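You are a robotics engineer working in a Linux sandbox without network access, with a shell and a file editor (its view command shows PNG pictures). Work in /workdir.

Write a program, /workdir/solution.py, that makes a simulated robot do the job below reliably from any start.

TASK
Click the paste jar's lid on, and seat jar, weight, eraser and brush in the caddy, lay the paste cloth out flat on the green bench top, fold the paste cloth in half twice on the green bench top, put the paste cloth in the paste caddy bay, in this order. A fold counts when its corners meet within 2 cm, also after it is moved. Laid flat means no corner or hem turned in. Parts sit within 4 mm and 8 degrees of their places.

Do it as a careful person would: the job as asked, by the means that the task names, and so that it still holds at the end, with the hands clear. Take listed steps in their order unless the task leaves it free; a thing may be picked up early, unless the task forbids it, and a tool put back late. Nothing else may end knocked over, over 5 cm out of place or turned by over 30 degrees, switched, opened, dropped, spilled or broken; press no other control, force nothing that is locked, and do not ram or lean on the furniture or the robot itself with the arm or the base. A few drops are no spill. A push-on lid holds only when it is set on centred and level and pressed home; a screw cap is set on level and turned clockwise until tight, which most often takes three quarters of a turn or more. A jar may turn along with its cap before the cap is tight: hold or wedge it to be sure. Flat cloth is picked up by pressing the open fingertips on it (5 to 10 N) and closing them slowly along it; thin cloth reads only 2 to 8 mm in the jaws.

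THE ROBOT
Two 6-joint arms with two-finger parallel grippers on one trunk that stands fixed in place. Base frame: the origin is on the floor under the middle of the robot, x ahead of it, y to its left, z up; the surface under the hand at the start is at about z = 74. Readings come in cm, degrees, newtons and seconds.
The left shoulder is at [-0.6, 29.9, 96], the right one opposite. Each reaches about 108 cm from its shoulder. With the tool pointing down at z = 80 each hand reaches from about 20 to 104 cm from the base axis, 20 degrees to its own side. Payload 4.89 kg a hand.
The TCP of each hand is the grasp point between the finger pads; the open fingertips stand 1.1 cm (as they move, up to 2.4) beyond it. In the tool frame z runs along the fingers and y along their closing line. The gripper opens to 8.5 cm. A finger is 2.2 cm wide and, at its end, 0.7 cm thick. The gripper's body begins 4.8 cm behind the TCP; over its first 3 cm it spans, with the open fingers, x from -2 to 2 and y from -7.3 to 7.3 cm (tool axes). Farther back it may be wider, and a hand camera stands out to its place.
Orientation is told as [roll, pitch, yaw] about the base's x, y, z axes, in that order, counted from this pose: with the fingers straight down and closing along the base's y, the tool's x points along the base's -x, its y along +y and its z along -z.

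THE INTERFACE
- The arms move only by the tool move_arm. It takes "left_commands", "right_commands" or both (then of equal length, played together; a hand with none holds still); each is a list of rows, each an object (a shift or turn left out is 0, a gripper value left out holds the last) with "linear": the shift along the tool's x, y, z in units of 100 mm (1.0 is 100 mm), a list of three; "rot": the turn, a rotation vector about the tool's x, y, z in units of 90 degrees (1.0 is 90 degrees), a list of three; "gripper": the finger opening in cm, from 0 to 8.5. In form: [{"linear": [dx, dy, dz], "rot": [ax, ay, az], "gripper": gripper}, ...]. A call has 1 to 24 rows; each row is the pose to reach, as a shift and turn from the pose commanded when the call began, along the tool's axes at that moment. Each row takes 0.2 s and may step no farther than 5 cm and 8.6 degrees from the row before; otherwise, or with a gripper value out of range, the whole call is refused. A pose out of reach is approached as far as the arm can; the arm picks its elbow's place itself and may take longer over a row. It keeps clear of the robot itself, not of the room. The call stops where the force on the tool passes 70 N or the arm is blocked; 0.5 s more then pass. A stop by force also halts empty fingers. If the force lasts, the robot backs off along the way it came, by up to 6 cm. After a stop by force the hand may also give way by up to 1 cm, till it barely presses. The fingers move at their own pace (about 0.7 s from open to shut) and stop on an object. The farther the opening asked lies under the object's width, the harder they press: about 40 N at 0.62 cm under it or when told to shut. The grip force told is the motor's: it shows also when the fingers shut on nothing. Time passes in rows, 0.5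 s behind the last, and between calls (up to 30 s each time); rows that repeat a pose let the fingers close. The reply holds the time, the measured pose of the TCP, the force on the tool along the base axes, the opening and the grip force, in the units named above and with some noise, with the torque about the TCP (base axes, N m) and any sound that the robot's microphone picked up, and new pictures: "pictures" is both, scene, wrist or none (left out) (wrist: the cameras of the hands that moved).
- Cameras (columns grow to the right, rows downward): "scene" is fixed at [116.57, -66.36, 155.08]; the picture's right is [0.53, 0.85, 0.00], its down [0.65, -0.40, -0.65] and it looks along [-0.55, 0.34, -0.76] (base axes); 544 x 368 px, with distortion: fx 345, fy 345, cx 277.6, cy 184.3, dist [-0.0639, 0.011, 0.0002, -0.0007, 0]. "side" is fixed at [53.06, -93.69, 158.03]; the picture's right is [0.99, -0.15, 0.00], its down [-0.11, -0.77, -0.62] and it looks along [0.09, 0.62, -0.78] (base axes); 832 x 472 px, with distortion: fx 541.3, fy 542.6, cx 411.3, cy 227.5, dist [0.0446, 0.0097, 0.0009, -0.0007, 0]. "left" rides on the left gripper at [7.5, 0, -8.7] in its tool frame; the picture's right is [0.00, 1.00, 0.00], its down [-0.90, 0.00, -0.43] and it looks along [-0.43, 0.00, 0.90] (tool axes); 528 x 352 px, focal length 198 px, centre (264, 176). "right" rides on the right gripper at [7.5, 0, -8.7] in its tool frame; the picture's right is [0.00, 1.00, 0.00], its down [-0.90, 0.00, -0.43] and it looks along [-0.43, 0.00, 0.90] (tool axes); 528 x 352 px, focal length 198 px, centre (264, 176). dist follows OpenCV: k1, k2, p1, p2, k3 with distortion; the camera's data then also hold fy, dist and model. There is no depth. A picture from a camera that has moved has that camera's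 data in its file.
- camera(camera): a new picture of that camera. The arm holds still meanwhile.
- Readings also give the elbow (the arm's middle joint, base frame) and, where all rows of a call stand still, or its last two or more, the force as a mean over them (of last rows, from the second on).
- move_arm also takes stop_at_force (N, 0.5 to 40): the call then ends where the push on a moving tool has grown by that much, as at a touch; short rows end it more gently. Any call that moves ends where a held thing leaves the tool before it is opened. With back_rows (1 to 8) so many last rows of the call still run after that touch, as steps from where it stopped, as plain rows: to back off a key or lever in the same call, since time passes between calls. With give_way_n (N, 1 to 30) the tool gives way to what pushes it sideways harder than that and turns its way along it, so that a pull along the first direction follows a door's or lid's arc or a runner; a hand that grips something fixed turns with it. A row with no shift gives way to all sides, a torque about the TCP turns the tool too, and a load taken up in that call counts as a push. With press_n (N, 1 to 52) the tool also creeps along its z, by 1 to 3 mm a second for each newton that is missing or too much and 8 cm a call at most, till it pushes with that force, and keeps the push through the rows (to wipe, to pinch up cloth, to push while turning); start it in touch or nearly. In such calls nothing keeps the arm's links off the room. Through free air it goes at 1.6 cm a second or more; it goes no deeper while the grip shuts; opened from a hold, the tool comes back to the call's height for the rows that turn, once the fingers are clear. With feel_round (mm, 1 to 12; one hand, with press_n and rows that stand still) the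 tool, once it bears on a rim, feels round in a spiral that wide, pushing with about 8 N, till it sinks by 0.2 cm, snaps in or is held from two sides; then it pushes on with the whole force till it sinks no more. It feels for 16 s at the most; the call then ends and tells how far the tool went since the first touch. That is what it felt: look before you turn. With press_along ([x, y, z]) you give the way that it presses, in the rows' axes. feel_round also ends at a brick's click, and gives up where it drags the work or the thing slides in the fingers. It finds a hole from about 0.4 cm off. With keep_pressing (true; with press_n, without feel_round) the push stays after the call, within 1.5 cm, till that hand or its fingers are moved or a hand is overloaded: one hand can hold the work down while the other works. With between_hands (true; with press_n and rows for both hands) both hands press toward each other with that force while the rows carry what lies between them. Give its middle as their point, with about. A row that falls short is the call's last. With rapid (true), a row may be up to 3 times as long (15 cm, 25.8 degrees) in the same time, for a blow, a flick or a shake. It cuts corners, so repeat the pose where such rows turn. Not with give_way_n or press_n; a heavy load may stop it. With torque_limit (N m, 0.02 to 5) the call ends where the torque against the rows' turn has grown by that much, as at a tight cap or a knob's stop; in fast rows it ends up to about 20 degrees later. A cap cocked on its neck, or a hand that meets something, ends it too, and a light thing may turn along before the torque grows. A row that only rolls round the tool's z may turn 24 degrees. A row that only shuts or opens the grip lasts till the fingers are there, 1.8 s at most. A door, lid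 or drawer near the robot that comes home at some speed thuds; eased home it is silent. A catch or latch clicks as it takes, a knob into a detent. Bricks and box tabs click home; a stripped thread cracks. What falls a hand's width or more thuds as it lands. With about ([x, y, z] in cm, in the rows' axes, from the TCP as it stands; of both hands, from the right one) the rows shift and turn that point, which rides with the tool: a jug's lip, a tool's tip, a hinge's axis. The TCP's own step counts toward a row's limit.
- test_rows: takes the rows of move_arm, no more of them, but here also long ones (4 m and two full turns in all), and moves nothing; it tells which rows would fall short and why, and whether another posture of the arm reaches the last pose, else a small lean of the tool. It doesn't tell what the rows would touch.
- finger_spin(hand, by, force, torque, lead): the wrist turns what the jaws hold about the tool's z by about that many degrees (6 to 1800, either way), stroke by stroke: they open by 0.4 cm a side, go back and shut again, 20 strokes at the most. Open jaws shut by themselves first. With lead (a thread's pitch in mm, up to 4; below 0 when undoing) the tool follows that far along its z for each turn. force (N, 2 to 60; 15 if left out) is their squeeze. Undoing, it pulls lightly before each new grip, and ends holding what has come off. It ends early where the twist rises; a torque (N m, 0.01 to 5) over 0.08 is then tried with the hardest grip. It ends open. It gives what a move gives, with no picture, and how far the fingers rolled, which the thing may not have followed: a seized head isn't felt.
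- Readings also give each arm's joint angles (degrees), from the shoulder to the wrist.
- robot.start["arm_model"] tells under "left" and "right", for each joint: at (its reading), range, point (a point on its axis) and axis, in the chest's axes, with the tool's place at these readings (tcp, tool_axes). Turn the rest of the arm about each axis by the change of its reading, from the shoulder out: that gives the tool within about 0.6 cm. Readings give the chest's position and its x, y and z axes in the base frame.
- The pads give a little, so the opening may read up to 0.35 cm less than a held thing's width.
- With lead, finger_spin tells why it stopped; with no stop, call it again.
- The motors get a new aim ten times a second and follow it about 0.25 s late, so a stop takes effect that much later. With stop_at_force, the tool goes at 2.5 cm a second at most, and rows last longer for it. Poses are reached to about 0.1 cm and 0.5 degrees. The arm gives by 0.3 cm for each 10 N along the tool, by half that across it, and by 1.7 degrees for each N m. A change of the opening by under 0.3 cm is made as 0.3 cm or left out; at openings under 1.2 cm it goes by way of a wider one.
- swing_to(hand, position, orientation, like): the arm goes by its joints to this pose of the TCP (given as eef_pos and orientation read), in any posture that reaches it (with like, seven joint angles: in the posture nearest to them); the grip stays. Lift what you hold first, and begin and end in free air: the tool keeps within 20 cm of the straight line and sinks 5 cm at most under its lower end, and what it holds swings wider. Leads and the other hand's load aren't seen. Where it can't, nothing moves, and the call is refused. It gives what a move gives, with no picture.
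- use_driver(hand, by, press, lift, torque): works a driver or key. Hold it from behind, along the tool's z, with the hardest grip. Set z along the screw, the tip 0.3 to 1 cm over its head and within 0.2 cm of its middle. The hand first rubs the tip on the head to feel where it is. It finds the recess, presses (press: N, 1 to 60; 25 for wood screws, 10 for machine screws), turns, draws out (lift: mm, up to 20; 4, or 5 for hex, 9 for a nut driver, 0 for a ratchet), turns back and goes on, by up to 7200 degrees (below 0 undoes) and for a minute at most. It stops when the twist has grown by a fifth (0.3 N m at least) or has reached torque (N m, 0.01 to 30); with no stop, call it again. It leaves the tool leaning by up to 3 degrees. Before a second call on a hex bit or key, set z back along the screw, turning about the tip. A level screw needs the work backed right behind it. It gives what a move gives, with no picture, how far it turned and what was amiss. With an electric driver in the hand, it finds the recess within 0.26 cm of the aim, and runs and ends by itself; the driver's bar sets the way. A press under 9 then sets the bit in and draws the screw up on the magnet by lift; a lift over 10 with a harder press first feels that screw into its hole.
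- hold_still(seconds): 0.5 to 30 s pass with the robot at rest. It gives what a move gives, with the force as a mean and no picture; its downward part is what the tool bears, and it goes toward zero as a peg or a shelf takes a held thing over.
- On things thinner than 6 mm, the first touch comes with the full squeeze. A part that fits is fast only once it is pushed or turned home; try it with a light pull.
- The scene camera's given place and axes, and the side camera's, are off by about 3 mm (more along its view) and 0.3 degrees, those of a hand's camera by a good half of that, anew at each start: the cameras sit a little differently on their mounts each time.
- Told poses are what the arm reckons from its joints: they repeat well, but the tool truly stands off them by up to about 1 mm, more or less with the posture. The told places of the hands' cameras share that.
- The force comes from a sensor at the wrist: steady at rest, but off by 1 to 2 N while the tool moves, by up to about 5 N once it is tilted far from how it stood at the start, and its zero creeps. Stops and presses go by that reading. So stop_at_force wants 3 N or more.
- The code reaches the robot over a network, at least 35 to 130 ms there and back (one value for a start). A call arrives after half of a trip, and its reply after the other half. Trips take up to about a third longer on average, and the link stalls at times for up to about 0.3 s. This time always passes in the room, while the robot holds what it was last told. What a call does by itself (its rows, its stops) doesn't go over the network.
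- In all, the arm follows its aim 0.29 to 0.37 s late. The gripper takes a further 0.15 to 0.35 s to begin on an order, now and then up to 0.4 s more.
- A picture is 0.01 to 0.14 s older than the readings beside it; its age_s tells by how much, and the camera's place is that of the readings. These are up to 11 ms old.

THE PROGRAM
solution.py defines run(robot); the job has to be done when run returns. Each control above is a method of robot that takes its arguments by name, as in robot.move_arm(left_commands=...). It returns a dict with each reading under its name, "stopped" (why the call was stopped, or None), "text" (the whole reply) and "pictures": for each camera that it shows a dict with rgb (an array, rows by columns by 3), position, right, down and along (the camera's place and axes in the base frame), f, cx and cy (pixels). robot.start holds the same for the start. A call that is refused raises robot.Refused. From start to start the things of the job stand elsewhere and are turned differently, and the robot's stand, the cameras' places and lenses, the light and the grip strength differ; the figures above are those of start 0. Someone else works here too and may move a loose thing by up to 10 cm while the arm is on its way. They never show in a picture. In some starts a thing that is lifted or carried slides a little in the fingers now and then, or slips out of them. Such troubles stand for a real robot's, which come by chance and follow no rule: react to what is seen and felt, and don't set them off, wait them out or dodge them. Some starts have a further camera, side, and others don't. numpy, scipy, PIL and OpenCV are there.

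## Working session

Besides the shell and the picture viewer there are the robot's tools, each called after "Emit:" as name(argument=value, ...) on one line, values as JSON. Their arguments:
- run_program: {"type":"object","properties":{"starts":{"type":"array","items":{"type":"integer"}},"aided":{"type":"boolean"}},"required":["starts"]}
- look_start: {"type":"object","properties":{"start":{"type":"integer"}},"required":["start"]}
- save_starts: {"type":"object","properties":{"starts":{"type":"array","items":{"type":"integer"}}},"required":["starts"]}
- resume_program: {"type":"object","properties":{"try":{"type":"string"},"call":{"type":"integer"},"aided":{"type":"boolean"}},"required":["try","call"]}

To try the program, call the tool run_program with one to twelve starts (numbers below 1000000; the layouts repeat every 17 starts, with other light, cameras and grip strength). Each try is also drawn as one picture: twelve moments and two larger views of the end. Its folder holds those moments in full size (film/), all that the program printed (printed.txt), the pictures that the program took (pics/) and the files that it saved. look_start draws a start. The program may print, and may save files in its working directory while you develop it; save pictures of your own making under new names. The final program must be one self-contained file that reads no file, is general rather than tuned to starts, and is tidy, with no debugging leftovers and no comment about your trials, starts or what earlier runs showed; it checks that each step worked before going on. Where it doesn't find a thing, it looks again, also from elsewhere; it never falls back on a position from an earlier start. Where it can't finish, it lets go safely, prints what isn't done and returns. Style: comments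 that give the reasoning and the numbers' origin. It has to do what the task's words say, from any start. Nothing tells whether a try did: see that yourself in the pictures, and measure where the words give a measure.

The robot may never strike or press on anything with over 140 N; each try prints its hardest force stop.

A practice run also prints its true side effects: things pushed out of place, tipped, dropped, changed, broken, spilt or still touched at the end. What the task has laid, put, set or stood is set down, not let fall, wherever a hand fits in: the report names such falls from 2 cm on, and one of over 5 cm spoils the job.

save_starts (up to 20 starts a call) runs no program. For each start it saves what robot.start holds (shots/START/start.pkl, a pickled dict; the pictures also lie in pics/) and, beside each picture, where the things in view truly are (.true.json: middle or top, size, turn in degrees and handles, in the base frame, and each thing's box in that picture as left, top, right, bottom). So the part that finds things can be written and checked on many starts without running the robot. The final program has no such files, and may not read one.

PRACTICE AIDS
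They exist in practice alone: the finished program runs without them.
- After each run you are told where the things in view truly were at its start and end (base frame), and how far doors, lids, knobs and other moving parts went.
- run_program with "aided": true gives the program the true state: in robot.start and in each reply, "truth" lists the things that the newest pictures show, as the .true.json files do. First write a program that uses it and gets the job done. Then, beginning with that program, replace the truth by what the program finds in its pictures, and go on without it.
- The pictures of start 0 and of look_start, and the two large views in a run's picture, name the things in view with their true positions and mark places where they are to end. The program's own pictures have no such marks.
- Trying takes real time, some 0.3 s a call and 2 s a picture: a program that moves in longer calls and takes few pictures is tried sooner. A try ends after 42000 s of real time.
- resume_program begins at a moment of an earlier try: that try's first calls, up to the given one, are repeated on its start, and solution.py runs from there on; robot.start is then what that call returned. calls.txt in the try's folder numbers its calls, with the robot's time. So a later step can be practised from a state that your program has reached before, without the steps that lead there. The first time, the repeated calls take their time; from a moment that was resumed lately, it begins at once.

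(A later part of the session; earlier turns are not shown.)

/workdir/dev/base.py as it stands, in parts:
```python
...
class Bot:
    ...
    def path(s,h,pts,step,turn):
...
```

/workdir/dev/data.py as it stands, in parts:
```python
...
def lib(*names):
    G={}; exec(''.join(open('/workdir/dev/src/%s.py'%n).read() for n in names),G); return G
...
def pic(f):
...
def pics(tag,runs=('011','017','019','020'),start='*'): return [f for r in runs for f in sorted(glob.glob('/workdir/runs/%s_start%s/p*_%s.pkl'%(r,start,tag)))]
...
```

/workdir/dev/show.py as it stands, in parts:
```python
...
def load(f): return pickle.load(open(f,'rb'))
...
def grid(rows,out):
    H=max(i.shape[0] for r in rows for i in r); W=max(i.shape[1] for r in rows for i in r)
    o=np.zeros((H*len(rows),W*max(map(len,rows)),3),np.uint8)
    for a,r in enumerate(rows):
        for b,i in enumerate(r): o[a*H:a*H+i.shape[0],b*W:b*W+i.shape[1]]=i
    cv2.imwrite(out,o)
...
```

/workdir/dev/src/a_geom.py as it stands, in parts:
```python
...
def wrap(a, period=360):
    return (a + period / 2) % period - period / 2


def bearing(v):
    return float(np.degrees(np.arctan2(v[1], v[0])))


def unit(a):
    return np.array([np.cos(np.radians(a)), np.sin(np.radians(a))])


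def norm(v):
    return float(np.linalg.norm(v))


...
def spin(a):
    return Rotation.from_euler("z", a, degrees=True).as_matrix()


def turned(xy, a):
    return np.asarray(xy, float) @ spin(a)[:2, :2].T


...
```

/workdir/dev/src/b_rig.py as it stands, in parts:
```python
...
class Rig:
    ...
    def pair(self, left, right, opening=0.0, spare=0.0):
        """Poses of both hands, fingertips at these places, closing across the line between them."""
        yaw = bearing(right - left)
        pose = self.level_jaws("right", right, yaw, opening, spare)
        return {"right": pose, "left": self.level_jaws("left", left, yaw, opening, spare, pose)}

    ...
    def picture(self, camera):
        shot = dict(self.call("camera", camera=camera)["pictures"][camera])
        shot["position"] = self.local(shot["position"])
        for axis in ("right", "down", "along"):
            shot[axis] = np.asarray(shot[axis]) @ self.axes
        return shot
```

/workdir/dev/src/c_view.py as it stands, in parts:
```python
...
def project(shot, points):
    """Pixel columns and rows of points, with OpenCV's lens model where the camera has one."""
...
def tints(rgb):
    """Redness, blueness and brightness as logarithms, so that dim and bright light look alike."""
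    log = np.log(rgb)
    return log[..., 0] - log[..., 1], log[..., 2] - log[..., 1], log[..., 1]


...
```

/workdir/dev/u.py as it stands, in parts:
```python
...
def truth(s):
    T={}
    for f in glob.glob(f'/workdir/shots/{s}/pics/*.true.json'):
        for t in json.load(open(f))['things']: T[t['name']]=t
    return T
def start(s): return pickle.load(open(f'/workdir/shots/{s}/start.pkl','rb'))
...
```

View /workdir/dev/m1.png

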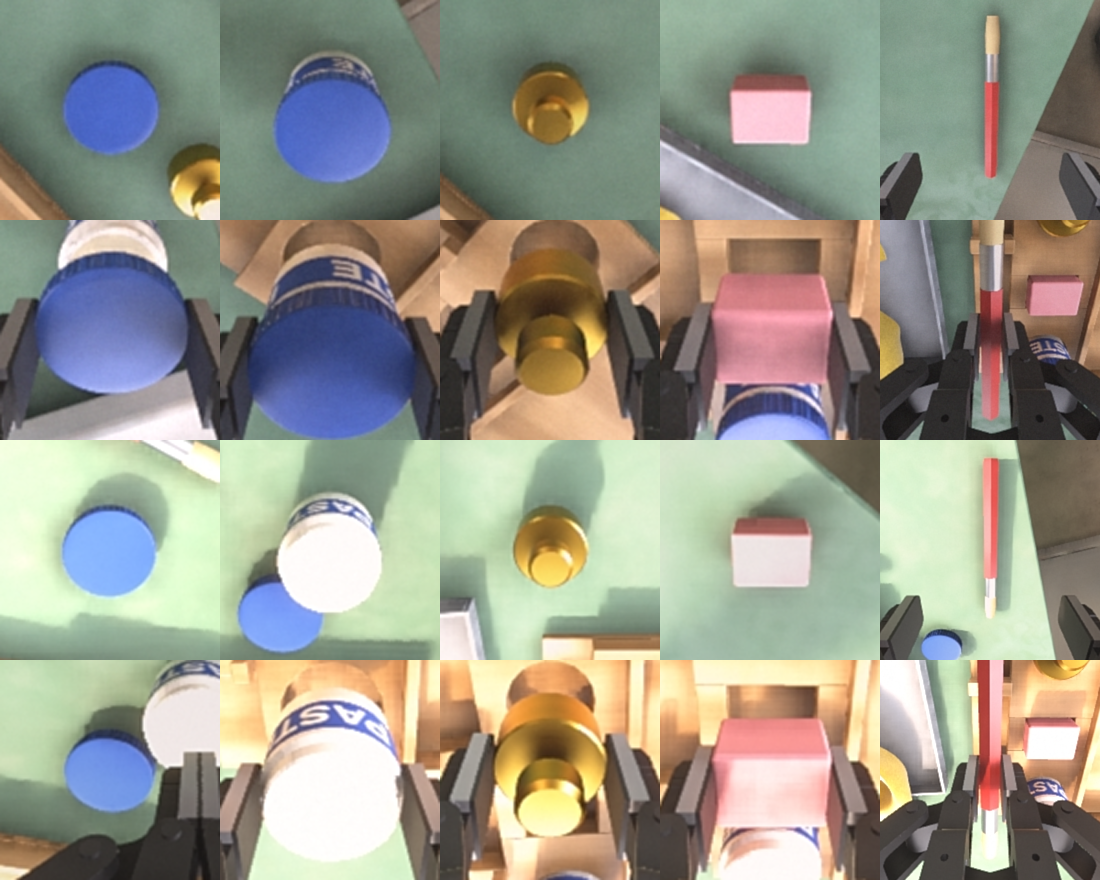

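```bash
cd /workdir && grep -l 'leant' runs/*/log.txt runs/*/calls.txt runs/*/printed.txt 2>/dev/null | tr '\n' ' '; echo; grep -h 'leant' runs/017_start10/log.txt | cut -c1-120; head -12 runs/017_start10/calls.txt | cut -c1-160; python - <<'E'
import sys; sys.path.insert(0,'dev')
from u import *
for n in range(17):
    s=start(n); T=truth(n); t=T['paste caddy bay']; a=np.radians(t['yaw']+90); R=np.array([[np.cos(a),-np.sin(a)],[np.sin(a),np.cos(a)]]); o=np.array(t['top'][:2])-R@[31,0]
    L=lambda p:((np.array(p[:2])-o)@R).round().astype(int).tolist()
    print(n,*[L(s['arm_model'][h]['point'][0]) for h in('left','right')],'|',*[L(T[k]['centre']) for k in('jar lid','paste jar','brass weight','eraser','paste brush')],round((T['paste brush']['yaw']-t['yaw']+180)%360-180),'| hands',L(s['left_eef_pos']),L(s['right_eef_pos']),list(s['pictures']).count('side'))
print(s['arm_model']['right']['range'],s['chest position'])
E
```

```text
runs/017_start0/log.txt runs/017_start4/log.txt runs/017_start5/log.txt runs/017_start8/log.txt 
1 3.2 s move_arm
2 6.9 s move_arm
3 7.0 s camera
4 9.3 s move_arm
5 9.5 s camera
6 11.1 s move_arm
7 11.2 s camera
8 12.5 s move_arm
9 14.9 s move_arm
10 17.4 s move_arm
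11 20.0 s move_arm
12 21.6 s move_arm
0 [-84, -1] [-25, -61] | [14, -6] [5, 9] [12, 1] [15, -36] [5, -8] -73 | hands [-19, 4] [0, -39] 1
1 [-53, 2] [-53, -82] | [10, -28] [14, -18] [14, -39] [8, -8] [14, 5] -118 | hands [-4, 8] [-3, -44] 1
2 [-53, 2] [-53, -82] | [6, -26] [11, -7] [15, -20] [15, -32] [2, -6] -104 | hands [-5, 7] [-5, -54] 1
3 [-53, 2] [-53, -82] | [13, -25] [10, 4] [11, -43] [13, -37] [6, -14] -100 | hands [6, -3] [1, -57] 1
4 [-84, -11] [-25, -71] | [13, -15] [7, 6] [8, -32] [14, -24] [7, -9] 90 | hands [-19, -6] [10, -56] 1
5 [-84, -1] [-25, -61] | [10, -13] [14, 9] [11, -39] [15, -5] [10, -29] 26 | hands [-17, 2] [1, -48] 1
6 [-84, -11] [-25, -71] | [15, -22] [10, 7] [7, -6] [14, -30] [3, -30] 98 | hands [-18, -7] [9, -53] 1
7 [-84, -16] [-25, -76] | [17, -29] [8, 4] [13, -19] [14, -38] [4, -22] 103 | hands [-14, -17] [7, -52] 1
8 [-84, -11] [-25, -71] | [12, -15] [15, 4] [6, -4] [9, -29] [3, -17] -112 | hands [-19, -6] [13, -47] 1
9 [-84, -6] [-25, -66] | [7, -35] [15, -6] [2, 1] [14, -26] [8, -11] 97 | hands [-17, -2] [20, -52] 1
10 [-53, -8] [-53, -92] | [11, -8] [8, 5] [14, -20] [4, -35] [4, -10] 75 | hands [-10, 5] [-3, -56] 1
11 [-58, -3] [-58, -87] | [15, -16] [14, 1] [13, -32] [14, 9] [9, -16] -92 | hands [-3, 2] [-8, -50] 1
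12 [-84, -1] [-25, -61] | [15, -6] [6, -28] [6, -15] [15, -20] [10, 6] 127 | hands [-19, 4] [14, -37] 1
13 [-84, -11] [-25, -71] | [13, -41] [14, -5] [12, 5] [17, -32] [5, -19] 53 | hands [-17, -8] [6, -58] 1
14 [-84, -1] [-25, -61] | [5, 2] [15, -27] [6, -12] [14, -15] [13, 8] -105 | hands [-13, 10] [2, -40] 1
15 [-53, 2] [-53, -82] | [11, -18] [7, 5] [19, -25] [13, -43] [3, -12] 88 | hands [-4, 3] [-3, -45] 1
16 [-84, -11] [-25, -71] | [8, -18] [11, 13] [6, -28] [16, -4] [11, -40] 67 | hands [-15, -10] [1, -49] 1
[[-170.0, 170.0], [-95.0, 112.0], [0.0, 0.0], [2.0, 164.0], [-66.0, 273.0], [-170.0, 170.0], [-175.0, 175.0]] [0.01, 0.01, 95.99]
```

```bash
cd /workdir && python - <<'E'
import sys; sys.path.insert(0,'dev')
from data import *
G=lib('a_geom','c_view'); S={}
H={'lid':.6,'jar':2.4,'weight':0.4,'eraser':1.4,'brush':.3}
for f in pics('strip',['011','017','019','020']):
    p=pic(f); P=G['Plan'](p,(-1,-55),(24,18),75,4); T=G['bench_tints'](P)
    for n in H:
        c,a=p['T'][n]
        if n=='brush': c=c+[*(G['unit'](a)*-4),0]
        q=c+[0,0,H[n]]; u=G['project'](p,q)
        if not(5<u[0]<523 and 5<u[1]<195): continue
        q=p['position']+(q-p['position'])*(75-p['position'][2])/(q[2]-p['position'][2]); m=np.hypot(P.x-q[0],P.y-q[1])<(.4 if n=='brush' else 1.2)
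        if m.any(): S.setdefault(n,[]).append([np.median(t[m]) for t in T])
    m=P.seen&(P.x>1)&(P.x<18)&(P.y<16)&(G['project'](p,np.stack([P.x,P.y,P.x*0+75],-1))[...,1]<195)
    for n in H:
        c,a=p['T'][n]; m&=np.hypot(P.x-c[0],P.y-c[1])>(11 if n=='brush' else 7)
    if m.sum()>100: S.setdefault('bench',[]).extend(np.stack([t[m] for t in T],-1)[::20].tolist())
for n,v in S.items(): print(n,len(v),*[np.percentile(np.array(v)[:,i],[0,5,50,95,100] if n!='bench' else [.1,1,50,99,99.9]).round(2) for i in range(3)])
im=[]
for s in (0,12):
  p=pic(pics('over_brush',['020'],s)[0]); c,a=p['T']['brush']; R=G['spin'](a); q=dict(p); q['position']=(p['position']-[c[0],c[1],0])@R
  for k in('right','down','along'): q[k]=p[k]@R
  P=G['Plan'](q,(-10,-2),(10,2),74.65,40); i=P.rgb[:,:,::-1].clip(0,255).astype(np.uint8).transpose(1,0,2).copy()
  for x in range(20): cv2.line(i,(x*40,0),(x*40,20 if x%5 else 40),(0,0,255))
  im.append([i])
grid(im,'dev/m1.png')
E
```

```text
lid 57 [-0.19 -0.18 -0.12 -0.01  0.08] [0.42 0.42 0.65 0.78 0.79] [-0.41 -0.4  -0.3  -0.04 -0.03]
jar 39 [0.16 0.16 0.2  0.27 0.27] [0.01 0.01 0.09 0.17 0.17] [0.19 0.19 0.31 0.47 0.52]
eraser 45 [0.13 0.16 0.38 0.61 0.61] [0.08 0.09 0.17 0.21 0.22] [0.09 0.09 0.13 0.24 0.25]
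brush 55 [0.64 0.71 0.86 1.04 1.07] [0.06 0.07 0.12 0.15 0.16] [-0.74 -0.64 -0.48 -0.31 -0.28]
bench 15363 [-0.04 -0.03  0.01  0.08  0.12] [-0.09 -0.07 -0.    0.05  0.08] [-0.66 -0.36  0.02  0.33  0.37]
weight 51 [0.3  0.31 0.42 0.47 0.51] [-0.77 -0.76 -0.7  -0.52 -0.41] [-0.71 -0.5  -0.28  0.05  0.1 ]
```

View /workdir/dev/m1.png

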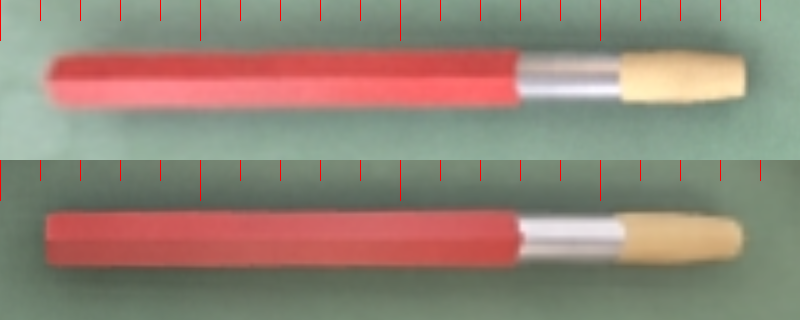

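```bash
cd /workdir && grep -n -A2 -B1 'held thing' runs/*/log.txt | cut -c1-190 | head -40; grep -h '^SET' runs/0{17,19,20}_start*/log.txt | awk '{n[$2]++; if($3>0.5) r[$2]++} END{for(k in n) print k,n[k],r[k]}'; grep  '^SET' runs/0{19,20}_start*/log.txt | awk '$3>0.5' | cut -c6-120 | head -24
```

```text
runs/006_start123/log.txt-31-pinch w3.0 cl88 t 85.8 right [ -17.67 -102.59   76.56] -1 F [-0.4, -1.4, 7.6] w 0.15 3.9
runs/006_start123/log.txt:32:stopped stopped in row 3 (right hand): the held thing left the tool; the comma
runs/006_start123/log.txt-33-f1held cloth [[-5.7, -105.4, 74.1], [-29.1, -103.9, 76.4], [-29.2, -79.4, 74.4], [-4.5, -80.8, 74.6]] 0.96 76.4
runs/006_start123/log.txt-34-f1 cloth [[-5.7, -105.4, 74.1], [-29.1, -103.9, 76.4], [-29.2, -79.4, 74.4], [-4.5, -80.8, 74.6]] 0.96 76.4
--
runs/006_start38/log.txt-3-pinch w2.5 cl52 t 9.8 right [ -2.21 -41.27  76.94] -38 F [0.8, -0.1, 7.8] w 0.17 32.3
runs/006_start38/log.txt:4:stopped stopped in row 23 (right hand): the held thing left the tool; the comm
runs/006_start38/log.txt-5-laid cloth [[-16.1, -83.3, 74.1], [-25.1, -85.1, 75.8], [-25.2, -81.2, 75.3], [-15.4, -87.5, 74.1]] 0.28 78.1
runs/006_start38/log.txt-6-fit [ 9.  12.4 25.9 14.6]
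--
runs/007_start140/log.txt-5-pinch w3.0 cl-137 t 32.5 right [-20.03 -77.57  76.62] -47 F [0.1, -0.2, 3.4] w 0.0 1.0
runs/007_start140/log.txt:6:stopped stopped in row 3 (right hand): the held thing left the tool; the comma
runs/007_start140/log.txt-7-TRIAL ('E', 2.1, 0.6, 3) False 0.0 [1.1 2.4 2.8] 0.1
runs/007_start140/log.txt-8-stopped stopped in row 3 (right hand): the force on the tool changed by as muc
--
runs/007_start4/log.txt-17-pinch w3.0 cl82 t 73.1 right [ -22.15 -106.57   76.54] -8 F [0.2, 1.9, 10.0] w 0.0 22.5
runs/007_start4/log.txt:18:stopped stopped in row 3 (right hand): the held thing left the tool; the comma
runs/007_start4/log.txt-19-TRIAL ('D', 1.6, 0, 3) False 0.0 [ 0.2 -2.6  1.8] 0.9
runs/007_start4/log.txt-20-stopped stopped in row 3 (right hand): the force on the tool changed by as muc
--
runs/007_start89/log.txt-5-pinch w2.0 cl-137 t 26.8 right [-19.4  -77.03  76.6 ] -47 F [1.0, 0.9, 2.1] w 0.0 20.7
runs/007_start89/log.txt:6:stopped stopped in row 3 (right hand): the held thing left the tool; the comma
runs/007_start89/log.txt-7-TRIAL ('E', 1.6, 0.6, 2) False 0.0 [1.3 1.9 2.3] 0.1
runs/007_start89/log.txt-8-stopped stopped in row 3 (right hand): the force on the tool changed by as muc
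runs/007_start89/log.txt-9-pinch w3.0 cl-137 t 36.4 right [-19.76 -76.83  76.63] -47 F [0.8, -0.6, 1.5] w 0.0 20.2
runs/007_start89/log.txt:10:stopped stopped in row 3 (right hand): the held thing left the tool; the comma
runs/007_start89/log.txt-11-TRIAL ('E', 2.1, 0.6, 3) False 0.0 [1.  2.3 2.4] 0.1
runs/007_start89/log.txt-12-stopped stopped in row 3 (right hand): the force on the tool changed by as muc
--
runs/007_start89/log.txt-20-TRIAL ('E', 2.1, 1.2, 3) False 0.07 [-1.   2.5  2. ] 0.9
runs/007_start89/log.txt:21:stopped stopped in row 2 (right hand): the held thing left the tool; the comma
runs/007_start89/log.txt-22-stopped stopped in row 3 (right hand): the force on the tool changed by as muc
runs/007_start89/log.txt-23-pinch w2.0 cl182 t 77.4 right [ -18.43 -110.49   76.59] -88 F [0.5, 0.8, 8.8] w 0.19 24.8
--
runs/008_start19/log.txt-21-right end lean [15. 30.]
runs/008_start19/log.txt:22:  STOP 84.2 stopped in row 13 (right hand): the held thing left the tool; the commanded pose is now the measured one
runs/008_start19/log.txt-23-held t 84.2 cloth [[-8.0, -40.1, 2.4], [-15.9, -40.9, 1.0], [3.8, -48.8, 0.8], [0.6, -37.6, 0.9]] 0.35 84.8
runs/008_start19/log.txt-24- t 84.2 left [ -7.79 -38.68  86.28] -89 [-0. 10.] F [-0.3, 0.4, 0.5] w 0.16
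--
runs/008_start4/log.txt-5-pinch w3.6 t 30.8 right [  6.09 -41.51  77.01] 52 [0. 0.] F [-1.2, 0.3, 7.2] w 0.61
eraser 22 14
jar 22 5
weight 22 10
lid 22 2
brush 22 4
019_start0/log.txt:SET weight 1.11 [-0.46 -0.26  2.1 ] [74.8, 79.1] 0 [-0.2 -0.6]
019_start0/log.txt:SET eraser 1.23 [-0.45 -0.05  1.4 ] [74.8, 77.6] 0 [-0.3 -0.2]
019_start4/log.txt:SET weight 1.09 [-0.39  0.23  2.1 ] [74.8, 79.1] 0 [ 0.3 -0.2]
019_start4/log.txt:SET eraser 1.23 [-0.24  0.02  1.4 ] [74.8, 77.6] 0 [ 0.3 -0.2]
019_start4/log.txt:SET brush 0.64 [ 0.08 -0.02  0.6 ] [76.2, 77.5] 0 [ 0.3 -0.2]
019_start5/log.txt:SET jar 1.15 [-0.36  0.02  2.4 ] [74.8, 79.6] 0 [-0.2 -0. ]
019_start5/log.txt:SET weight 1.26 [-0.46  0.02  2.1 ] [74.8, 79.1] 0 [-0.2 -0.2]
019_start5/log.txt:SET eraser 1.24 [-0.59 -0.05  2.  ] [74.8, 78.8] 60 [-0.3 -0.2]
019_start5/log.txt:SET brush 0.7 [ 0.01 -0.09  0.6 ] [76.2, 77.5] 0 [-0.3 -0.2]
019_start8/log.txt:SET weight 1.11 [-0.81  0.66  2.1 ] [74.8, 79.1] 0 [-0.4  0.3]
019_start8/log.txt:SET eraser 1.24 [ 0.33 -0.26  2.6 ] [76.0, 78.8] 0 [-0.3  0. ]
019_start9/log.txt:SET weight 1.15 [-0.1   0.23  2.1 ] [74.8, 79.1] 0 [0. 0.]
019_start9/log.txt:SET eraser 1.68 [-0.52  0.02  1.9 ] [74.8, 78.6] 24 [-0.1 -0.2]
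020_start0/log.txt:SET weight 1.25 [-0.17  0.16  2.1 ] [74.8, 79.1] 0 [-0.1 -0. ]
020_start0/log.txt:SET eraser 1.25 [-0.02  0.23  1.4 ] [74.8, 77.6] 0 [0. 0.]
020_start12/log.txt:SET lid 0.85 [ 0.35 25.81 -3.4 ] [74.0, 75.2] 0 [0. 0.]
020_start12/log.txt:SET eraser 1.22 [-0.16  0.09  1.4 ] [74.8, 77.6] 0 [-0.1 -0. ]
020_start4/log.txt:SET lid 0.65 [0.14 0.14 0.7 ] [78.1, 79.3] 0 [-0.1 -0. ]
020_start4/log.txt:SET jar 1.18 [-0.   -0.05  2.4 ] [74.8, 79.6] 0 [ 0.1 -0.2]
020_start5/log.txt:SET weight 1.24 [-0.03  0.16  2.1 ] [74.8, 79.1] 0 [ 0.1 -0. ]
020_start5/log.txt:SET eraser 1.17 [-0.09  0.16  1.4 ] [74.8, 77.6] 0 [0. 0.]
020_start8/log.txt:SET jar 1.13 [-0.36  0.02  2.4 ] [74.8, 79.6] 0 [-0.1 -0.2]
020_start8/log.txt:SET weight 1.19 [-0.39  0.23  2.1 ] [74.8, 79.1] 0 [-0.1 -0. ]
020_start8/log.txt:SET eraser 1.23 [0.26 0.38 2.6 ] [76.0, 78.8] 0 [-0.1 -0.2]
```

```bash
cd /workdir && cat > dev/src/c_fit.py <<'E'
# ---------------------------------------------------------------- fitting shapes to pictures

FINGER_ROW = 195    # in a hand's picture the fingertips begin just below this row


def line(a, b, z, foot=False, step=0.5):
    """Edge points as rows of x, y, z, the edge's direction, and whether it is at the foot."""
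    a, b = np.array(a, float), np.array(b, float)
    count = max(3, round(norm(b - a) / step))
    return np.array([[*(a + (b - a) * (k + 1) / (count + 1)), z, *(b - a) / norm(b - a), foot] for k in range(count)])


def box(x, y, z, foot=False, step=0.5):
    corners = [(x[0], y[0]), (x[1], y[0]), (x[1], y[1]), (x[0], y[1])]
    return np.concatenate([line(a, b, z, foot, step) for a, b in zip(corners, corners[1:] + corners[:1])])


def ring(radius, z, foot=False, centre=(0, 0)):
    return np.array([[*(centre + radius * unit(a)), z, *unit(a + 90), foot] for a in range(0, 360, 10)])


def placed(shape, pose):
    """The points of a shape whose origin is at pose: x, y, z and its turn about the vertical."""
    return shape[:, :3] @ spin(pose[3]).T + pose[:3]


def remounted(shot, error):
    """A picture's camera, shifted and turned along its own axes by six numbers (cm, degrees)."""
    axes = np.array([shot["right"], shot["down"], shot["along"]])
    right, down, along = Rotation.from_rotvec(error[3:], degrees=True).as_matrix().T @ axes
    return {**shot, "position": shot["position"] + error[:3] @ axes, "right": right, "down": down, "along": along}


class Edges:
    """The colour edges of a picture. Hue counts more than light, which shadows change too."""

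    def __init__(self, shot, blur=0.9, rows=FINGER_ROW):
        self.shot, self.rows = shot, min(rows, len(shot["rgb"]) - 3)
        red, blue, light = tints(shot["rgb"].astype(np.float32) + 40)
        smooth = cv2.GaussianBlur(np.dstack([light, 2 * red, 2 * blue]), (0, 0), blur)
        self.slopes = [np.float32(blur * slope) for slope in np.gradient(smooth, axis=(1, 0))]

    def visible(self, shape, pose):
        """The part of a shape that the picture can show, and the edges' normals in it."""
        points, along = placed(shape, pose), np.pad(turned(shape[:, 3:5], pose[3]), ((0, 0), (0, 1)))
        pixels = project(self.shot, points)
        facing = np.cross(self.shot["position"] - points, along)[:, 2] > 0
        keep = (facing | (shape[:, 5] == 0)) & np.all(
            (pixels > 3) & (pixels < [self.shot["rgb"].shape[1] - 3, self.rows]), 1)
        way = project(self.shot, points[keep] + 0.01 * along[keep]) - pixels[keep]
        return shape[keep], way[:, ::-1] * [1, -1] / np.linalg.norm(way, axis=1, keepdims=True)

    def strength(self, pixels, normals):
        """How sharply the colour changes across an edge at these pixels, and not along it."""
        at_pixels = np.float32(pixels - 0.5)
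        du, dv = (cv2.remap(slope, at_pixels, None, cv2.INTER_LINEAR) for slope in self.slopes)
        u, v = normals[:, :1], normals[:, 1:]
        across, along = np.linalg.norm(du * u + dv * v, axis=-1), np.linalg.norm(dv * u - du * v, axis=-1)
        return np.maximum(across - 0.6 * along, 0)

    def search(self, shape, pose, reach, swing, step):
        """The pose, within reach (cm) and swing (degrees), at which most edges are met."""
        size = np.linalg.norm(shape[:, :2], axis=1).mean()
        line_of = np.linspace(-reach, reach, 2 * round(reach / step) + 1)
        shifts = np.array([[x, y, 0] for x in line_of for y in line_of])
        best = 0.0, np.array(pose, float)
        for turn in np.linspace(-swing, swing, 2 * round(np.radians(swing) * size / step) + 1):
            trial = best[1] * 0 + pose + np.array([0, 0, 0, turn])
            part, normals = self.visible(shape, trial)
            if len(part) > 12:
                found = self.strength(project(self.shot, placed(part, trial) + shifts[:, None]), normals)
                scores = (found / (found + 0.04)).mean(1)
                if scores.max() > best[0]:
                    best = scores.max(), trial + [*shifts[scores.argmax()], 0]
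        return best[1]

    def matches(self, shape, pose, reach):
        """Pairs points of the shape with the sharpest edge within reach (pixels) across them."""
        part, normals = self.visible(shape, pose)
        if len(part) == 0:
            return part, normals, normals, np.zeros(0)
        steps = np.arange(-reach, reach + 0.01, 0.25)
        pixels = project(self.shot, placed(part, pose))
        found = ndimage.gaussian_filter1d(self.strength(pixels + steps[:, None, None] * normals, normals), 1.5, 0, mode="nearest")
        peak, every = found.argmax(0), np.arange(len(part))
        inner = np.clip(peak, 1, len(steps) - 2)
        before, top, after = (found[inner + k, every] for k in (-1, 0, 1))
        offset = steps[inner] + 0.125 * np.clip((after - before) / (2 * top - before - after + 1e-9), -2, 2)
        return part, normals, pixels + offset[:, None] * normals, (peak == inner) * top / (top + 0.02)


def refine(views, shape, pose, leeway=(1, 1, 1e-3, 10), camera_leeway=(1e-4,) * 6):
    """Least squares over the edges of one or more pictures. Returns the pose, the share of the
    shape's visible edges that were found, and the camera's error (see remounted)."""
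    start = np.array([*pose, *np.zeros(6)], float)
    values, scale, shots = start, np.array([*leeway, *camera_leeway]), [view.shot for view in views]

    def misses(values):
        return np.concatenate([((project(remounted(shot, values[4:]), placed(part, values[:4])) - target) * normals).sum(1)
                               for shot, (part, normals, target, _) in zip(shots, pairs)])

    for reach in (3, 2, 1.5):
        for view, shot in zip(views, shots):
            view.shot = remounted(shot, values[4:])
        pairs = [view.matches(shape, values[:4], reach) for view in views]
        weights = np.concatenate([pair[3] for pair in pairs])
        values = least_squares(lambda v: np.append(weights * misses(v) / 0.4, (v - start) / scale),
                               values, loss="cauchy", x_scale=scale, max_nfev=15).x
    found = (np.abs(misses(values)) < 1) & (weights > 0.4)
    return values[:4], found.sum() / max(len(found), 20), values[4:]


def fit(shot, shape, pose, reach, swing=0, rows=FINGER_ROW, rise=1e-3):
    """The pose of a shape near a guess, and the share of its edges that bear it out. The
    search steps by three pixels on a blurred picture, then by one."""
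    pixel = norm(shot["position"] - pose[:3]) / shot["f"]
    size = np.linalg.norm(shape[:, :2], axis=1).mean()
    pose = Edges(shot, 2.2, rows).search(shape, pose, reach, swing, 3 * pixel)
    sharp = Edges(shot, rows=rows)
    pose = sharp.search(shape, pose, 5 * pixel, min(swing, np.degrees(3 * pixel / size)), pixel)
    return refine([sharp], shape, pose, (1, 1, rise, 10 if swing else 1e-3))[:2]
E
cat > dev/src/d_things.py <<'E'
# ---------------------------------------------------------------- the things

# All sizes are measured from close pictures. The caddy's origin is the middle of its bay;
# its pockets lie in a row on the bay's right, and the brush's forks beyond them.
CADDY = np.concatenate([
    box((-10.6, 10.6), (-10.4, 10.4), 3.4), box((-10, 10), (-9.8, 9.8), 3.4),
    box((-10.6, 10.6), (-20.6, 10.4), 0, foot=True, step=1),
    *[line(a, b, z) for z, y0, y1 in ((1.8, -17.6, -10.4), (0.8, -20.6, -17.6))
      for a, b in (((-10.6, y1), (-10.6, y0)), ((-10.6, y0), (10.6, y0)), ((10.6, y0), (10.6, y1)))],
    ring(2.6, 1.8, centre=(6.8, -14.05)), ring(2.08, 1.8, centre=(-7.1, -14.05)),
    box((-1.8, 1.3), (-16.13, -11.97), 1.8)])
TRAY = np.concatenate([box((-10, 10), (-11.3, 11.3), 1.8), box((-9.7, 9.7), (-11, 11), 1.8),
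                       box((-10, 10), (-11.3, 11.3), 0, foot=True, step=1)])
E
python - <<'E'
import sys,time; sys.path.insert(0,'dev')
from data import *
G=lib('a_geom','c_view','c_fit','d_things'); globals().update(G)
allr=[]
for s in (0,1,2,3,4,5,8,9,10,11,12,13):
    P=[pic(f) for f in pics('caddy',['011'],s)]; t=time.time()
    F=[fit(p,CADDY,np.array([31.7,.5,74,2]),1.5,4) for p in P]
    V=[Edges(p) for p in P]; pose,q,err=refine(V,CADDY,F[0][0],camera_leeway=(.2,.2,.3,.2,.2,.2))
    F2=[fit(remounted(p,err),CADDY,pose,.3,1) for p in P]
    print(s,[(f[0][[0,1,3]]-[31,0,0]).round(2).tolist() for f in F[:2]],'->',(pose[[0,1,3]]-[31,0,0]).round(2),round(q,2),err.round(2),np.ptp([f[0] for f in F2],axis=0)[[0,1,3]].round(2),round(time.time()-t,1))
    np.save('/tmp/err_%d.npy'%s,err)
    for v in V:
        part,n,tg,w=v.matches(CADDY,pose,2.5); X=placed(part,pose); m=((tg-project(v.shot,X))*n).sum(1); o=np.pad(turned(part[:,3:5],pose[3]-90),((0,0),(0,1)))
        k=((project(v.shot,X+.01*o)-project(v.shot,X))*n).sum(1)/.01
        allr+= [(tuple(a.round(3)),b/c,d) for a,b,c,d in zip(part,m,k,w)]
D={}
for a,b,w in allr:
    x,y,z,tx,ty,f=a
    key=('jar',) if np.hypot(x-6.8,y+14.05)<2.7 and z==1.8 else ('wt',) if np.hypot(x+7.1,y+14.05)<2.2 and z==1.8 else (z,'x' if abs(ty)>.9 else 'y',x if abs(ty)>.9 else y)
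    if key[0] in('jar','wt'): key+=(int((bearing([ty,-tx])+45)%360//90)*90,)
    D.setdefault(key,[]).append((b,w))
for k,v in D.items():
    v=np.array(v); g=v[:,1]>.4; print(*k,len(v),'found %.2f'%g.mean(),'out %.3f'%np.median(v[g,0]),'iqr %.2f'%np.subtract(*np.percentile(v[g,0],[75,25])),end=' | ')
E
```

```text
0 [[-0.08, 0.14, -0.3], [0.06, 0.1, -0.61]] -> [ 0.34  0.1  -1.78] 0.61 [-0.09 -0.02  0.05 -0.09  0.04  1.43] [0.09 0.04 0.56] 1.0
1 [[-0.09, 0.21, -0.16], [-0.04, -0.16, -0.2]] -> [  3.72  -0.39 -17.29] 0.54 [ 1.85  0.33  0.6   0.31 -6.34 15.66] [0.5  0.29 0.9 ] 0.7
2 [[-0.2, 0.24, -0.12], [-0.14, 0.05, -0.27]] -> [-0.02  0.16 -0.16] 0.61 [ 0.13  0.63  0.28  1.64  0.03 -0.02] [0.03 0.01 0.18] 0.6
3 [[0.02, 0.16, 0.07], [0.08, 0.04, -0.4]] -> [ 0.11  0.12 -0.44] 0.57 [ 0.1   0.19  0.02  0.38 -0.12 -0.01] [0.03 0.06 0.91] 1.0
4 [[0.09, 0.07, -0.05], [0.33, 0.24, -0.9]] -> [ 0.06  0.12 -0.25] 0.6 [-0.28 -0.84 -0.16 -1.79  0.69  0.05] [0.06 0.03 0.24] 0.9
5 [[0.01, 0.09, -0.43], [0.07, 0.04, -0.73]] -> [ 0.34  0.06 -1.65] 0.62 [-0.12 -0.23  0.09 -0.63  0.06  1.26] [0.09 0.03 0.49] 0.7
8 [[0.18, 0.09, 0.61], [0.21, 0.26, 0.16]] -> [ 0.35 -0.02 -0.34] 0.49 [ 0.35  0.23 -0.08  0.4  -0.97  0.  ] [0.38 0.02 0.21] 1.0
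9 [[-0.19, 0.15, 0.06], [0.0, 0.09, -0.35]] -> [-0.08  0.09  0.08] 0.59 [-0.38 -0.45  0.06 -1.21  0.89  0.05] [0.06 0.02 0.25] 0.7
10 [[-0.44, 0.16, 1.35], [0.21, -0.13, -0.66]] -> [-0.83  0.12  3.25] 0.52 [ 0.22  0.75  0.07  2.17 -0.01 -2.97] [0.41 0.18 1.49] 1.1
11 [[-0.41, 0.23, 0.85], [-0.0, -0.03, -0.27]] -> [-0.17  0.2   0.19] 0.52 [ 0.35  0.76  0.33  2.12 -0.86 -0.01] [0.35 0.19 1.3 ] 0.9
12 [[-0.26, 0.04, -0.28], [-0.01, -0.21, -0.31]] -> [-0.07  0.02  0.09] 0.57 [-0.14  0.31  0.23  0.36  0.58  0.02] [0.09 0.04 0.61] 0.9
13 [[0.22, 0.21, -0.08], [0.14, 0.41, -0.38]] -> [ 0.07  0.13 -0.1 ] 0.59 [-0.35 -0.24 -0.07 -0.14  0.47  0.1 ] [0.32 0.   0.88] 1.0
3.4 y -10.4 1183 found 0.71 out -0.010 iqr 0.09 | 3.4 x 10.6 395 found 0.25 out -0.018 iqr 0.10 | 3.4 y 10.4 330 found 0.03 out -0.006 iqr 0.21 | 3.4 x -10.6 641 found 0.66 out -0.034 iqr 0.08 | 3.4 y -9.8 1112 found 0.54 out 0.011 iqr 0.08 | 3.4 x 10.0 376 found 0.67 out 0.004 iqr 0.04 | 3.4 y 9.8 346 found 0.68 out -0.005 iqr 0.07 | 3.4 x -10.0 625 found 0.72 out -0.012 iqr 0.07 | 1.8 x -10.6 497 found 0.77 out 0.032 iqr 0.09 | 1.8 y -17.6 1221 found 0.85 out -0.026 iqr 0.10 | 0.8 x -10.6 213 found 0.82 out -0.023 iqr 0.12 | 0.8 y -20.6 1135 found 0.55 out 0.097 iqr 0.12 | jar 90 193 found 0.86 out -0.019 iqr 0.10 | jar 180 295 found 0.82 out -0.023 iqr 0.09 | wt 0 324 found 0.84 out -0.079 iqr 0.11 | wt 90 324 found 0.94 out -0.012 iqr 0.12 | wt 180 324 found 0.87 out 0.067 iqr 0.10 | wt 270 324 found 0.83 out -0.000 iqr 0.11 | 1.8 y -16.13 216 found 0.91 out 0.020 iqr 0.08 | 1.8 x 1.3 288 found 0.92 out 0.028 iqr 0.09 | 1.8 y -11.97 216 found 0.93 out 0.016 iqr 0.05 | 1.8 x -1.8 288 found 0.89 out 0.047 iqr 0.11 | 1.8 x 10.6 215 found 0.87 out 0.038 iqr 0.09 | 0.8 x 10.6 114 found 0.96 out -0.060 iqr 0.12 | jar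 270 173 found 0.86 out -0.019 iqr 0.07 | jar 0 160 found 0.86 out 0.005 iqr 0.07 | 
```

```bash
cd /workdir && python - <<'E'
p='dev/src/c_fit.py'; s=open(p).read()
a=s.index("        weights = np.concatenate([pair[3]"); b=s.index("    found = (np.abs(misses")
s=s[:a]+'''        weights = np.concatenate([pair[3] for pair in pairs])
        for _ in range(2):
            # Pixels along one edge err alike, so each counts as known to 1.5 pixels only.
            trust = weights / np.sqrt(1 + (misses(values) / (0.3 * reach)) ** 2) / 1.5
            values = least_squares(lambda v: np.append(trust * misses(v), (v - start) / scale),
                                   values, x_scale=scale, max_nfev=4).x
'''+s[b:]
s=s.replace("trial = best[1] * 0 + pose + np.array([0, 0, 0, turn])","trial = pose + np.array([0, 0, 0, turn])")
open(p,'w').write(s)
E
cat > dev/t_caddy.py <<'E'
import sys,time; sys.path.insert(0,'dev')
from data import *
G=lib('a_geom','c_view','c_fit','d_things'); globals().update(G)
allr=[]; V_='-v' in sys.argv; M=[]
for s in (0,1,2,3,4,5,8,9,10,11,12,13):
    P=[pic(f) for f in pics('caddy',['011'],s)+pics('strip',['011'],s)[1:]]; t=time.time()
    F=[fit(p,CADDY,np.array([31.7,.5,74,2]),1.5,4) for p in P]
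    V=[Edges(p) for p in P]; pose,q,err=refine(V,CADDY,F[0][0],camera_leeway=(.2,.2,.3,.2,.2,.2))
    F2=[fit(remounted(p,err),CADDY,pose,.3,1) for p in P]
    M.append([*(pose[[0,1,3]]-[31,0,0]),q,*err,*np.ptp([f[0] for f in F2],axis=0)[[0,1,3]]])
    if V_: print(s,np.round(M[-1],2).tolist())
    np.save('/tmp/err_%d.npy'%s,err)
    for v in V:
        part,n,tg,w=v.matches(CADDY,pose,3.5); X=placed(part,pose); m=((tg-project(v.shot,X))*n).sum(1); o=np.pad(turned(part[:,3:5],pose[3]-90),((0,0),(0,1)))
        k=((project(v.shot,X+.01*o)-project(v.shot,X))*n).sum(1)/.01
        allr+= [(tuple(a.round(3)),b/c,d) for a,b,c,d in zip(part,m,k,w)]
print('mean',np.mean(M,0).round(2)); print('std ',np.std(M,0).round(2))
D={}
for a,b,w in allr:
    x,y,z,tx,ty,f=a
    key=('jar',) if np.hypot(x-6.8,y+14.05)<2.8 and z==1.8 else ('wt',) if np.hypot(x+7.1,y+14.05)<2.3 and z==1.8 else (z,'x' if abs(ty)>.9 else 'y',x if abs(ty)>.9 else y)
    if key[0] in('jar','wt'): key+=(int((bearing([ty,-tx])+45)%360//90)*90,)
    D.setdefault(key,[]).append((b,w))
for k,v in D.items():
    v=np.array(v); g=v[:,1]>.4; print(*k,'f%.1f'%g.mean(),'%.3f'%np.median(v[g,0]),'(%.2f)'%np.subtract(*np.percentile(v[g,0],[75,25])),end=' | ')
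p=pic(pics('strip',['011'],4)[1]); p=remounted(p,np.load('/tmp/err_4.npy')); im=[]
for p in (p,remounted(pic(pics('caddy',['011'],4)[0]),np.load('/tmp/err_4.npy'))):
    pose=fit(p,CADDY,np.array([31,0,74,0.]),1,2)[0]; i=cv2.resize(p['rgb'][:,:,::-1],None,fx=3,fy=3,interpolation=cv2.INTER_CUBIC); U=project(p,placed(Edges(p).visible(CADDY,pose)[0],pose))*3
    for u in U: cv2.circle(i,tuple((u-.5).round().astype(int).tolist()),1,(255,0,0),-1)
    lo=np.maximum(U.min(0)-20,0).astype(int); im.append(i[lo[1]:lo[1]+600,lo[0]:lo[0]+700])
grid([im],'dev/m1.png')
E
python dev/t_caddy.py
```

```text
mean [-0.04  0.12  0.05  0.55 -0.01  0.02  0.03  0.03  0.09  0.02  0.36  0.17
  1.21]
std  [0.18 0.08 0.47 0.08 0.1  0.07 0.1  0.08 0.11 0.1  0.1  0.16 0.42]
3.4 y -10.4 f0.6 0.013 (0.11) | 3.4 x 10.6 f0.6 -0.082 (0.19) | 3.4 y 10.4 f0.0 -0.237 (0.27) | 3.4 x -10.6 f0.8 0.008 (0.43) | 3.4 y -9.8 f0.7 0.014 (0.13) | 3.4 x 10.0 f0.8 -0.036 (0.10) | 3.4 y 9.8 f0.8 -0.021 (0.08) | 3.4 x -10.0 f0.7 0.060 (0.38) | 1.8 x -10.6 f0.9 0.019 (0.13) | 1.8 y -17.6 f0.9 -0.021 (0.10) | 0.8 x -10.6 f1.0 0.006 (0.16) | 0.8 y -20.6 f0.8 0.135 (0.14) | jar 90 f0.9 0.003 (0.12) | jar 180 f0.9 -0.059 (0.14) | wt 0 f1.0 -0.054 (0.11) | wt 90 f1.0 -0.020 (0.11) | wt 180 f1.0 0.047 (0.11) | wt 270 f0.9 -0.002 (0.11) | 1.8 y -16.13 f1.0 0.025 (0.11) | 1.8 x 1.3 f1.0 0.036 (0.11) | 1.8 y -11.97 f1.0 0.028 (0.08) | 1.8 x -1.8 f1.0 0.031 (0.08) | 1.8 x 10.6 f0.9 0.119 (0.13) | 0.8 x 10.6 f1.0 -0.038 (0.12) | jar 270 f0.9 -0.027 (0.13) | jar 0 f0.9 0.037 (0.13) | 0.0 x -10.6 f1.0 -0.065 (0.17) | 
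```

View /workdir/dev/m1.png

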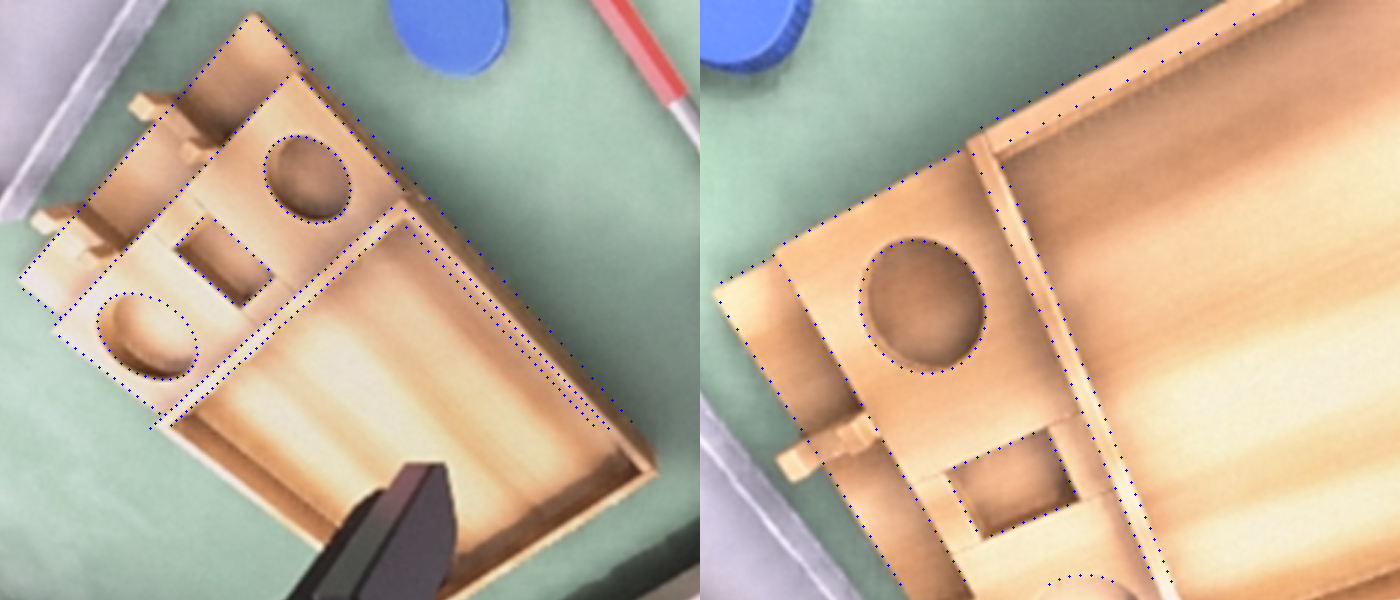

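```bash
cd /workdir && python - <<'E'
import sys,time; sys.path.insert(0,'dev')
from data import *
G=lib('a_geom','c_view','c_fit','d_things'); globals().update(G)
Ps=[pic(f) for f in pics('caddy',['011'])+pics('set_jar',['011'])]
def prof(a,b,z):
    L=line(a,b,z); o=np.array([L[0,4],-L[0,3],0]); ds=np.arange(-1.2,1.21,.05); acc=[]
    for p in Ps:
        pose=np.array([*p['T']['bay'][0][:2],74,wrap(p['T']['bay'][1])]); E=p.setdefault('E',None) or Edges(p); p['E']=E; part,n=E.visible(L,pose)
        if len(part)>3: acc.append(E.strength(project(p,placed(part,pose)+ds[:,None,None]*o),n).mean(1))
    m=np.mean(acc,0); pk=[i for i in range(1,len(m)-1) if m[i]>m[i-1] and m[i]>=m[i+1] and m[i]>.012]
    ax=0 if abs(o[0])>.5 else 1
    print(a,b,z,len(acc),[(round(a[ax]+ds[i]*o[ax],2),round(float(m[i]),3)) for i in pk],'base %.3f'%m.min())
np.set_printoptions(legacy='1.25')
prof((-10.6,8),(-10.6,-9),3.4); prof((10.6,-9),(10.6,8),3.4); prof((-9,-10.4),(9,-10.4),3.4); prof((9,10.4),(-9,10.4),3.4)
prof((-10.6,-11.5),(-10.6,-17),1.8); prof((10.6,-17),(10.6,-11.5),1.8); prof((-10,-17.6),(10,-17.6),1.8); prof((-10,-20.6),(10,-20.6),.8)
prof((-10.6,-18.3),(-10.6,-20.2),.8);prof((-1.8,-12.3),(-1.8,-15.8),1.8);prof((1.3,-15.8),(1.3,-12.3),1.8);prof((-1.5,-16.13),(1,-16.13),1.8);prof((1,-11.97),(-1.5,-11.97),1.8)
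E
```

```text
(-10.6, 8) (-10.6, -9) 3.4 36 [(-9.7, 0.051), (-10.55, 0.084)] base 0.005
(10.6, -9) (10.6, 8) 3.4 24 [(9.7, 0.133), (10.25, 0.091)] base 0.004
(-9, -10.4) (9, -10.4) 3.4 48 [(-9.25, 0.018), (-9.75, 0.038), (-10.5, 0.07), (-10.65, 0.072), (-11.0, 0.051)] base 0.016
(9, 10.4) (-9, 10.4) 3.4 13 [(9.25, 0.101), (9.75, 0.074)] base 0.004
(-10.6, -11.5) (-10.6, -17) 1.8 39 [(-10.75, 0.117)] base 0.004
(10.6, -17) (10.6, -11.5) 1.8 31 [(10.75, 0.073)] base 0.013
(-10, -17.6) (10, -17.6) 1.8 48 [(-17.5, 0.079)] base 0.005
(-10, -20.6) (10, -20.6) 0.8 43 [(-20.7, 0.1)] base 0.004
(-10.6, -18.3) (-10.6, -20.2) 0.8 33 [(-10.7, 0.12), (-11.35, 0.015)] base 0.001
(-1.8, -12.3) (-1.8, -15.8) 1.8 48 [(-1.95, 0.089)] base 0.005
(1.3, -15.8) (1.3, -12.3) 1.8 48 [(0.4, 0.021), (1.25, 0.146)] base 0.003
(-1.5, -16.13) (1, -16.13) 1.8 48 [(-16.08, 0.078)] base 0.001
(1, -11.97) (-1.5, -11.97) 1.8 48 [(-11.82, 0.125)] base 0.010
```

```bash
cd /workdir && sed -i 's/(-10.4, 10.4), 3.4), box((-10, 10), (-9.8, 9.8), 3.4)/(-10.4, 10.4), 2.8), box((-10, 10), (-9.8, 9.8), 2.8)/; s/centre=(-7.1, -14.05)/centre=(-7.15, -14.05)/' dev/src/d_things.py && python dev/t_caddy.py -v
```

```text
0 [-0.11, 0.08, -0.05, 0.78, -0.12, 0.05, -0.03, 0.02, 0.3, -0.03, 0.11, 0.24, 0.36]
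1 [-0.39, 0.01, 0.18, 0.4, -0.0, -0.03, 0.12, -0.13, 0.02, -0.21, 0.59, 0.21, 0.36]
2 [-0.06, 0.03, -0.12, 0.84, -0.11, 0.0, 0.34, 0.03, 0.18, 0.04, 0.07, 0.07, 0.39]
3 [0.22, -0.07, -0.1, 0.64, -0.1, 0.07, 0.02, -0.05, -0.07, -0.14, 0.22, 0.09, 0.61]
4 [0.08, 0.01, -0.31, 0.79, -0.11, -0.0, -0.16, 0.07, 0.22, 0.24, 0.06, 0.19, 0.28]
5 [-0.03, 0.04, -0.08, 0.76, -0.13, 0.05, -0.0, 0.0, 0.21, -0.07, 0.08, 0.2, 0.27]
8 [0.07, -0.02, 0.14, 0.64, -0.08, -0.12, 0.13, 0.09, 0.05, 0.01, 0.07, 0.47, 0.29]
9 [-0.14, 0.08, 0.12, 0.78, -0.18, 0.06, 0.03, 0.06, 0.43, 0.11, 0.03, 0.21, 0.25]
10 [0.04, -0.03, -0.27, 0.75, -0.05, 0.04, -0.18, 0.05, 0.22, 0.1, 0.06, 0.19, 0.31]
11 [0.01, 0.03, -0.14, 0.83, -0.07, 0.1, 0.08, 0.12, 0.18, 0.19, 0.02, 0.05, 0.28]
12 [-0.06, -0.0, 0.0, 0.77, 0.01, 0.19, 0.07, -0.01, 0.2, 0.07, 0.12, 0.21, 0.34]
13 [0.11, 0.03, -0.27, 0.78, -0.22, -0.01, -0.07, 0.18, 0.0, 0.37, 0.03, 0.17, 0.24]
mean [-0.02  0.02 -0.07  0.73 -0.1   0.03  0.03  0.04  0.16  0.06  0.12  0.19
  0.33]
std  [0.15 0.04 0.16 0.12 0.06 0.07 0.13 0.08 0.13 0.16 0.15 0.1  0.1 ]
2.8 y -10.4 f0.9 0.021 (0.09) | 2.8 x 10.6 f0.8 0.019 (0.07) | 2.8 y 10.4 f1.0 -0.008 (0.05) | 2.8 x -10.6 f0.9 0.015 (0.09) | 2.8 y -9.8 f0.8 0.021 (0.13) | 2.8 x 10.0 f0.9 0.003 (0.05) | 2.8 y 9.8 f1.0 0.004 (0.04) | 2.8 x -10.0 f0.6 -0.001 (0.06) | 1.8 x -10.6 f0.9 0.053 (0.07) | 1.8 y -17.6 f0.9 -0.079 (0.10) | 0.8 x -10.6 f1.0 -0.008 (0.09) | 0.8 y -20.6 f0.9 0.082 (0.12) | jar 90 f0.9 0.059 (0.13) | jar 180 f0.8 -0.063 (0.10) | wt 0 f1.0 -0.019 (0.06) | wt 90 f1.0 0.041 (0.09) | wt 180 f1.0 0.025 (0.09) | wt 270 f0.9 -0.046 (0.11) | 1.8 y -16.13 f1.0 -0.037 (0.10) | 1.8 x 1.3 f1.0 0.046 (0.06) | 1.8 y -11.97 f1.0 0.091 (0.10) | 1.8 x -1.8 f1.0 0.030 (0.05) | 1.8 x 10.6 f0.9 0.128 (0.10) | 0.8 x 10.6 f1.0 -0.020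 (0.13) | jar 270 f0.9 -0.078 (0.13) | jar 0 f1.0 0.060 (0.12) | 0.0 x -10.6 f0.9 -0.046 (0.05) | 
```

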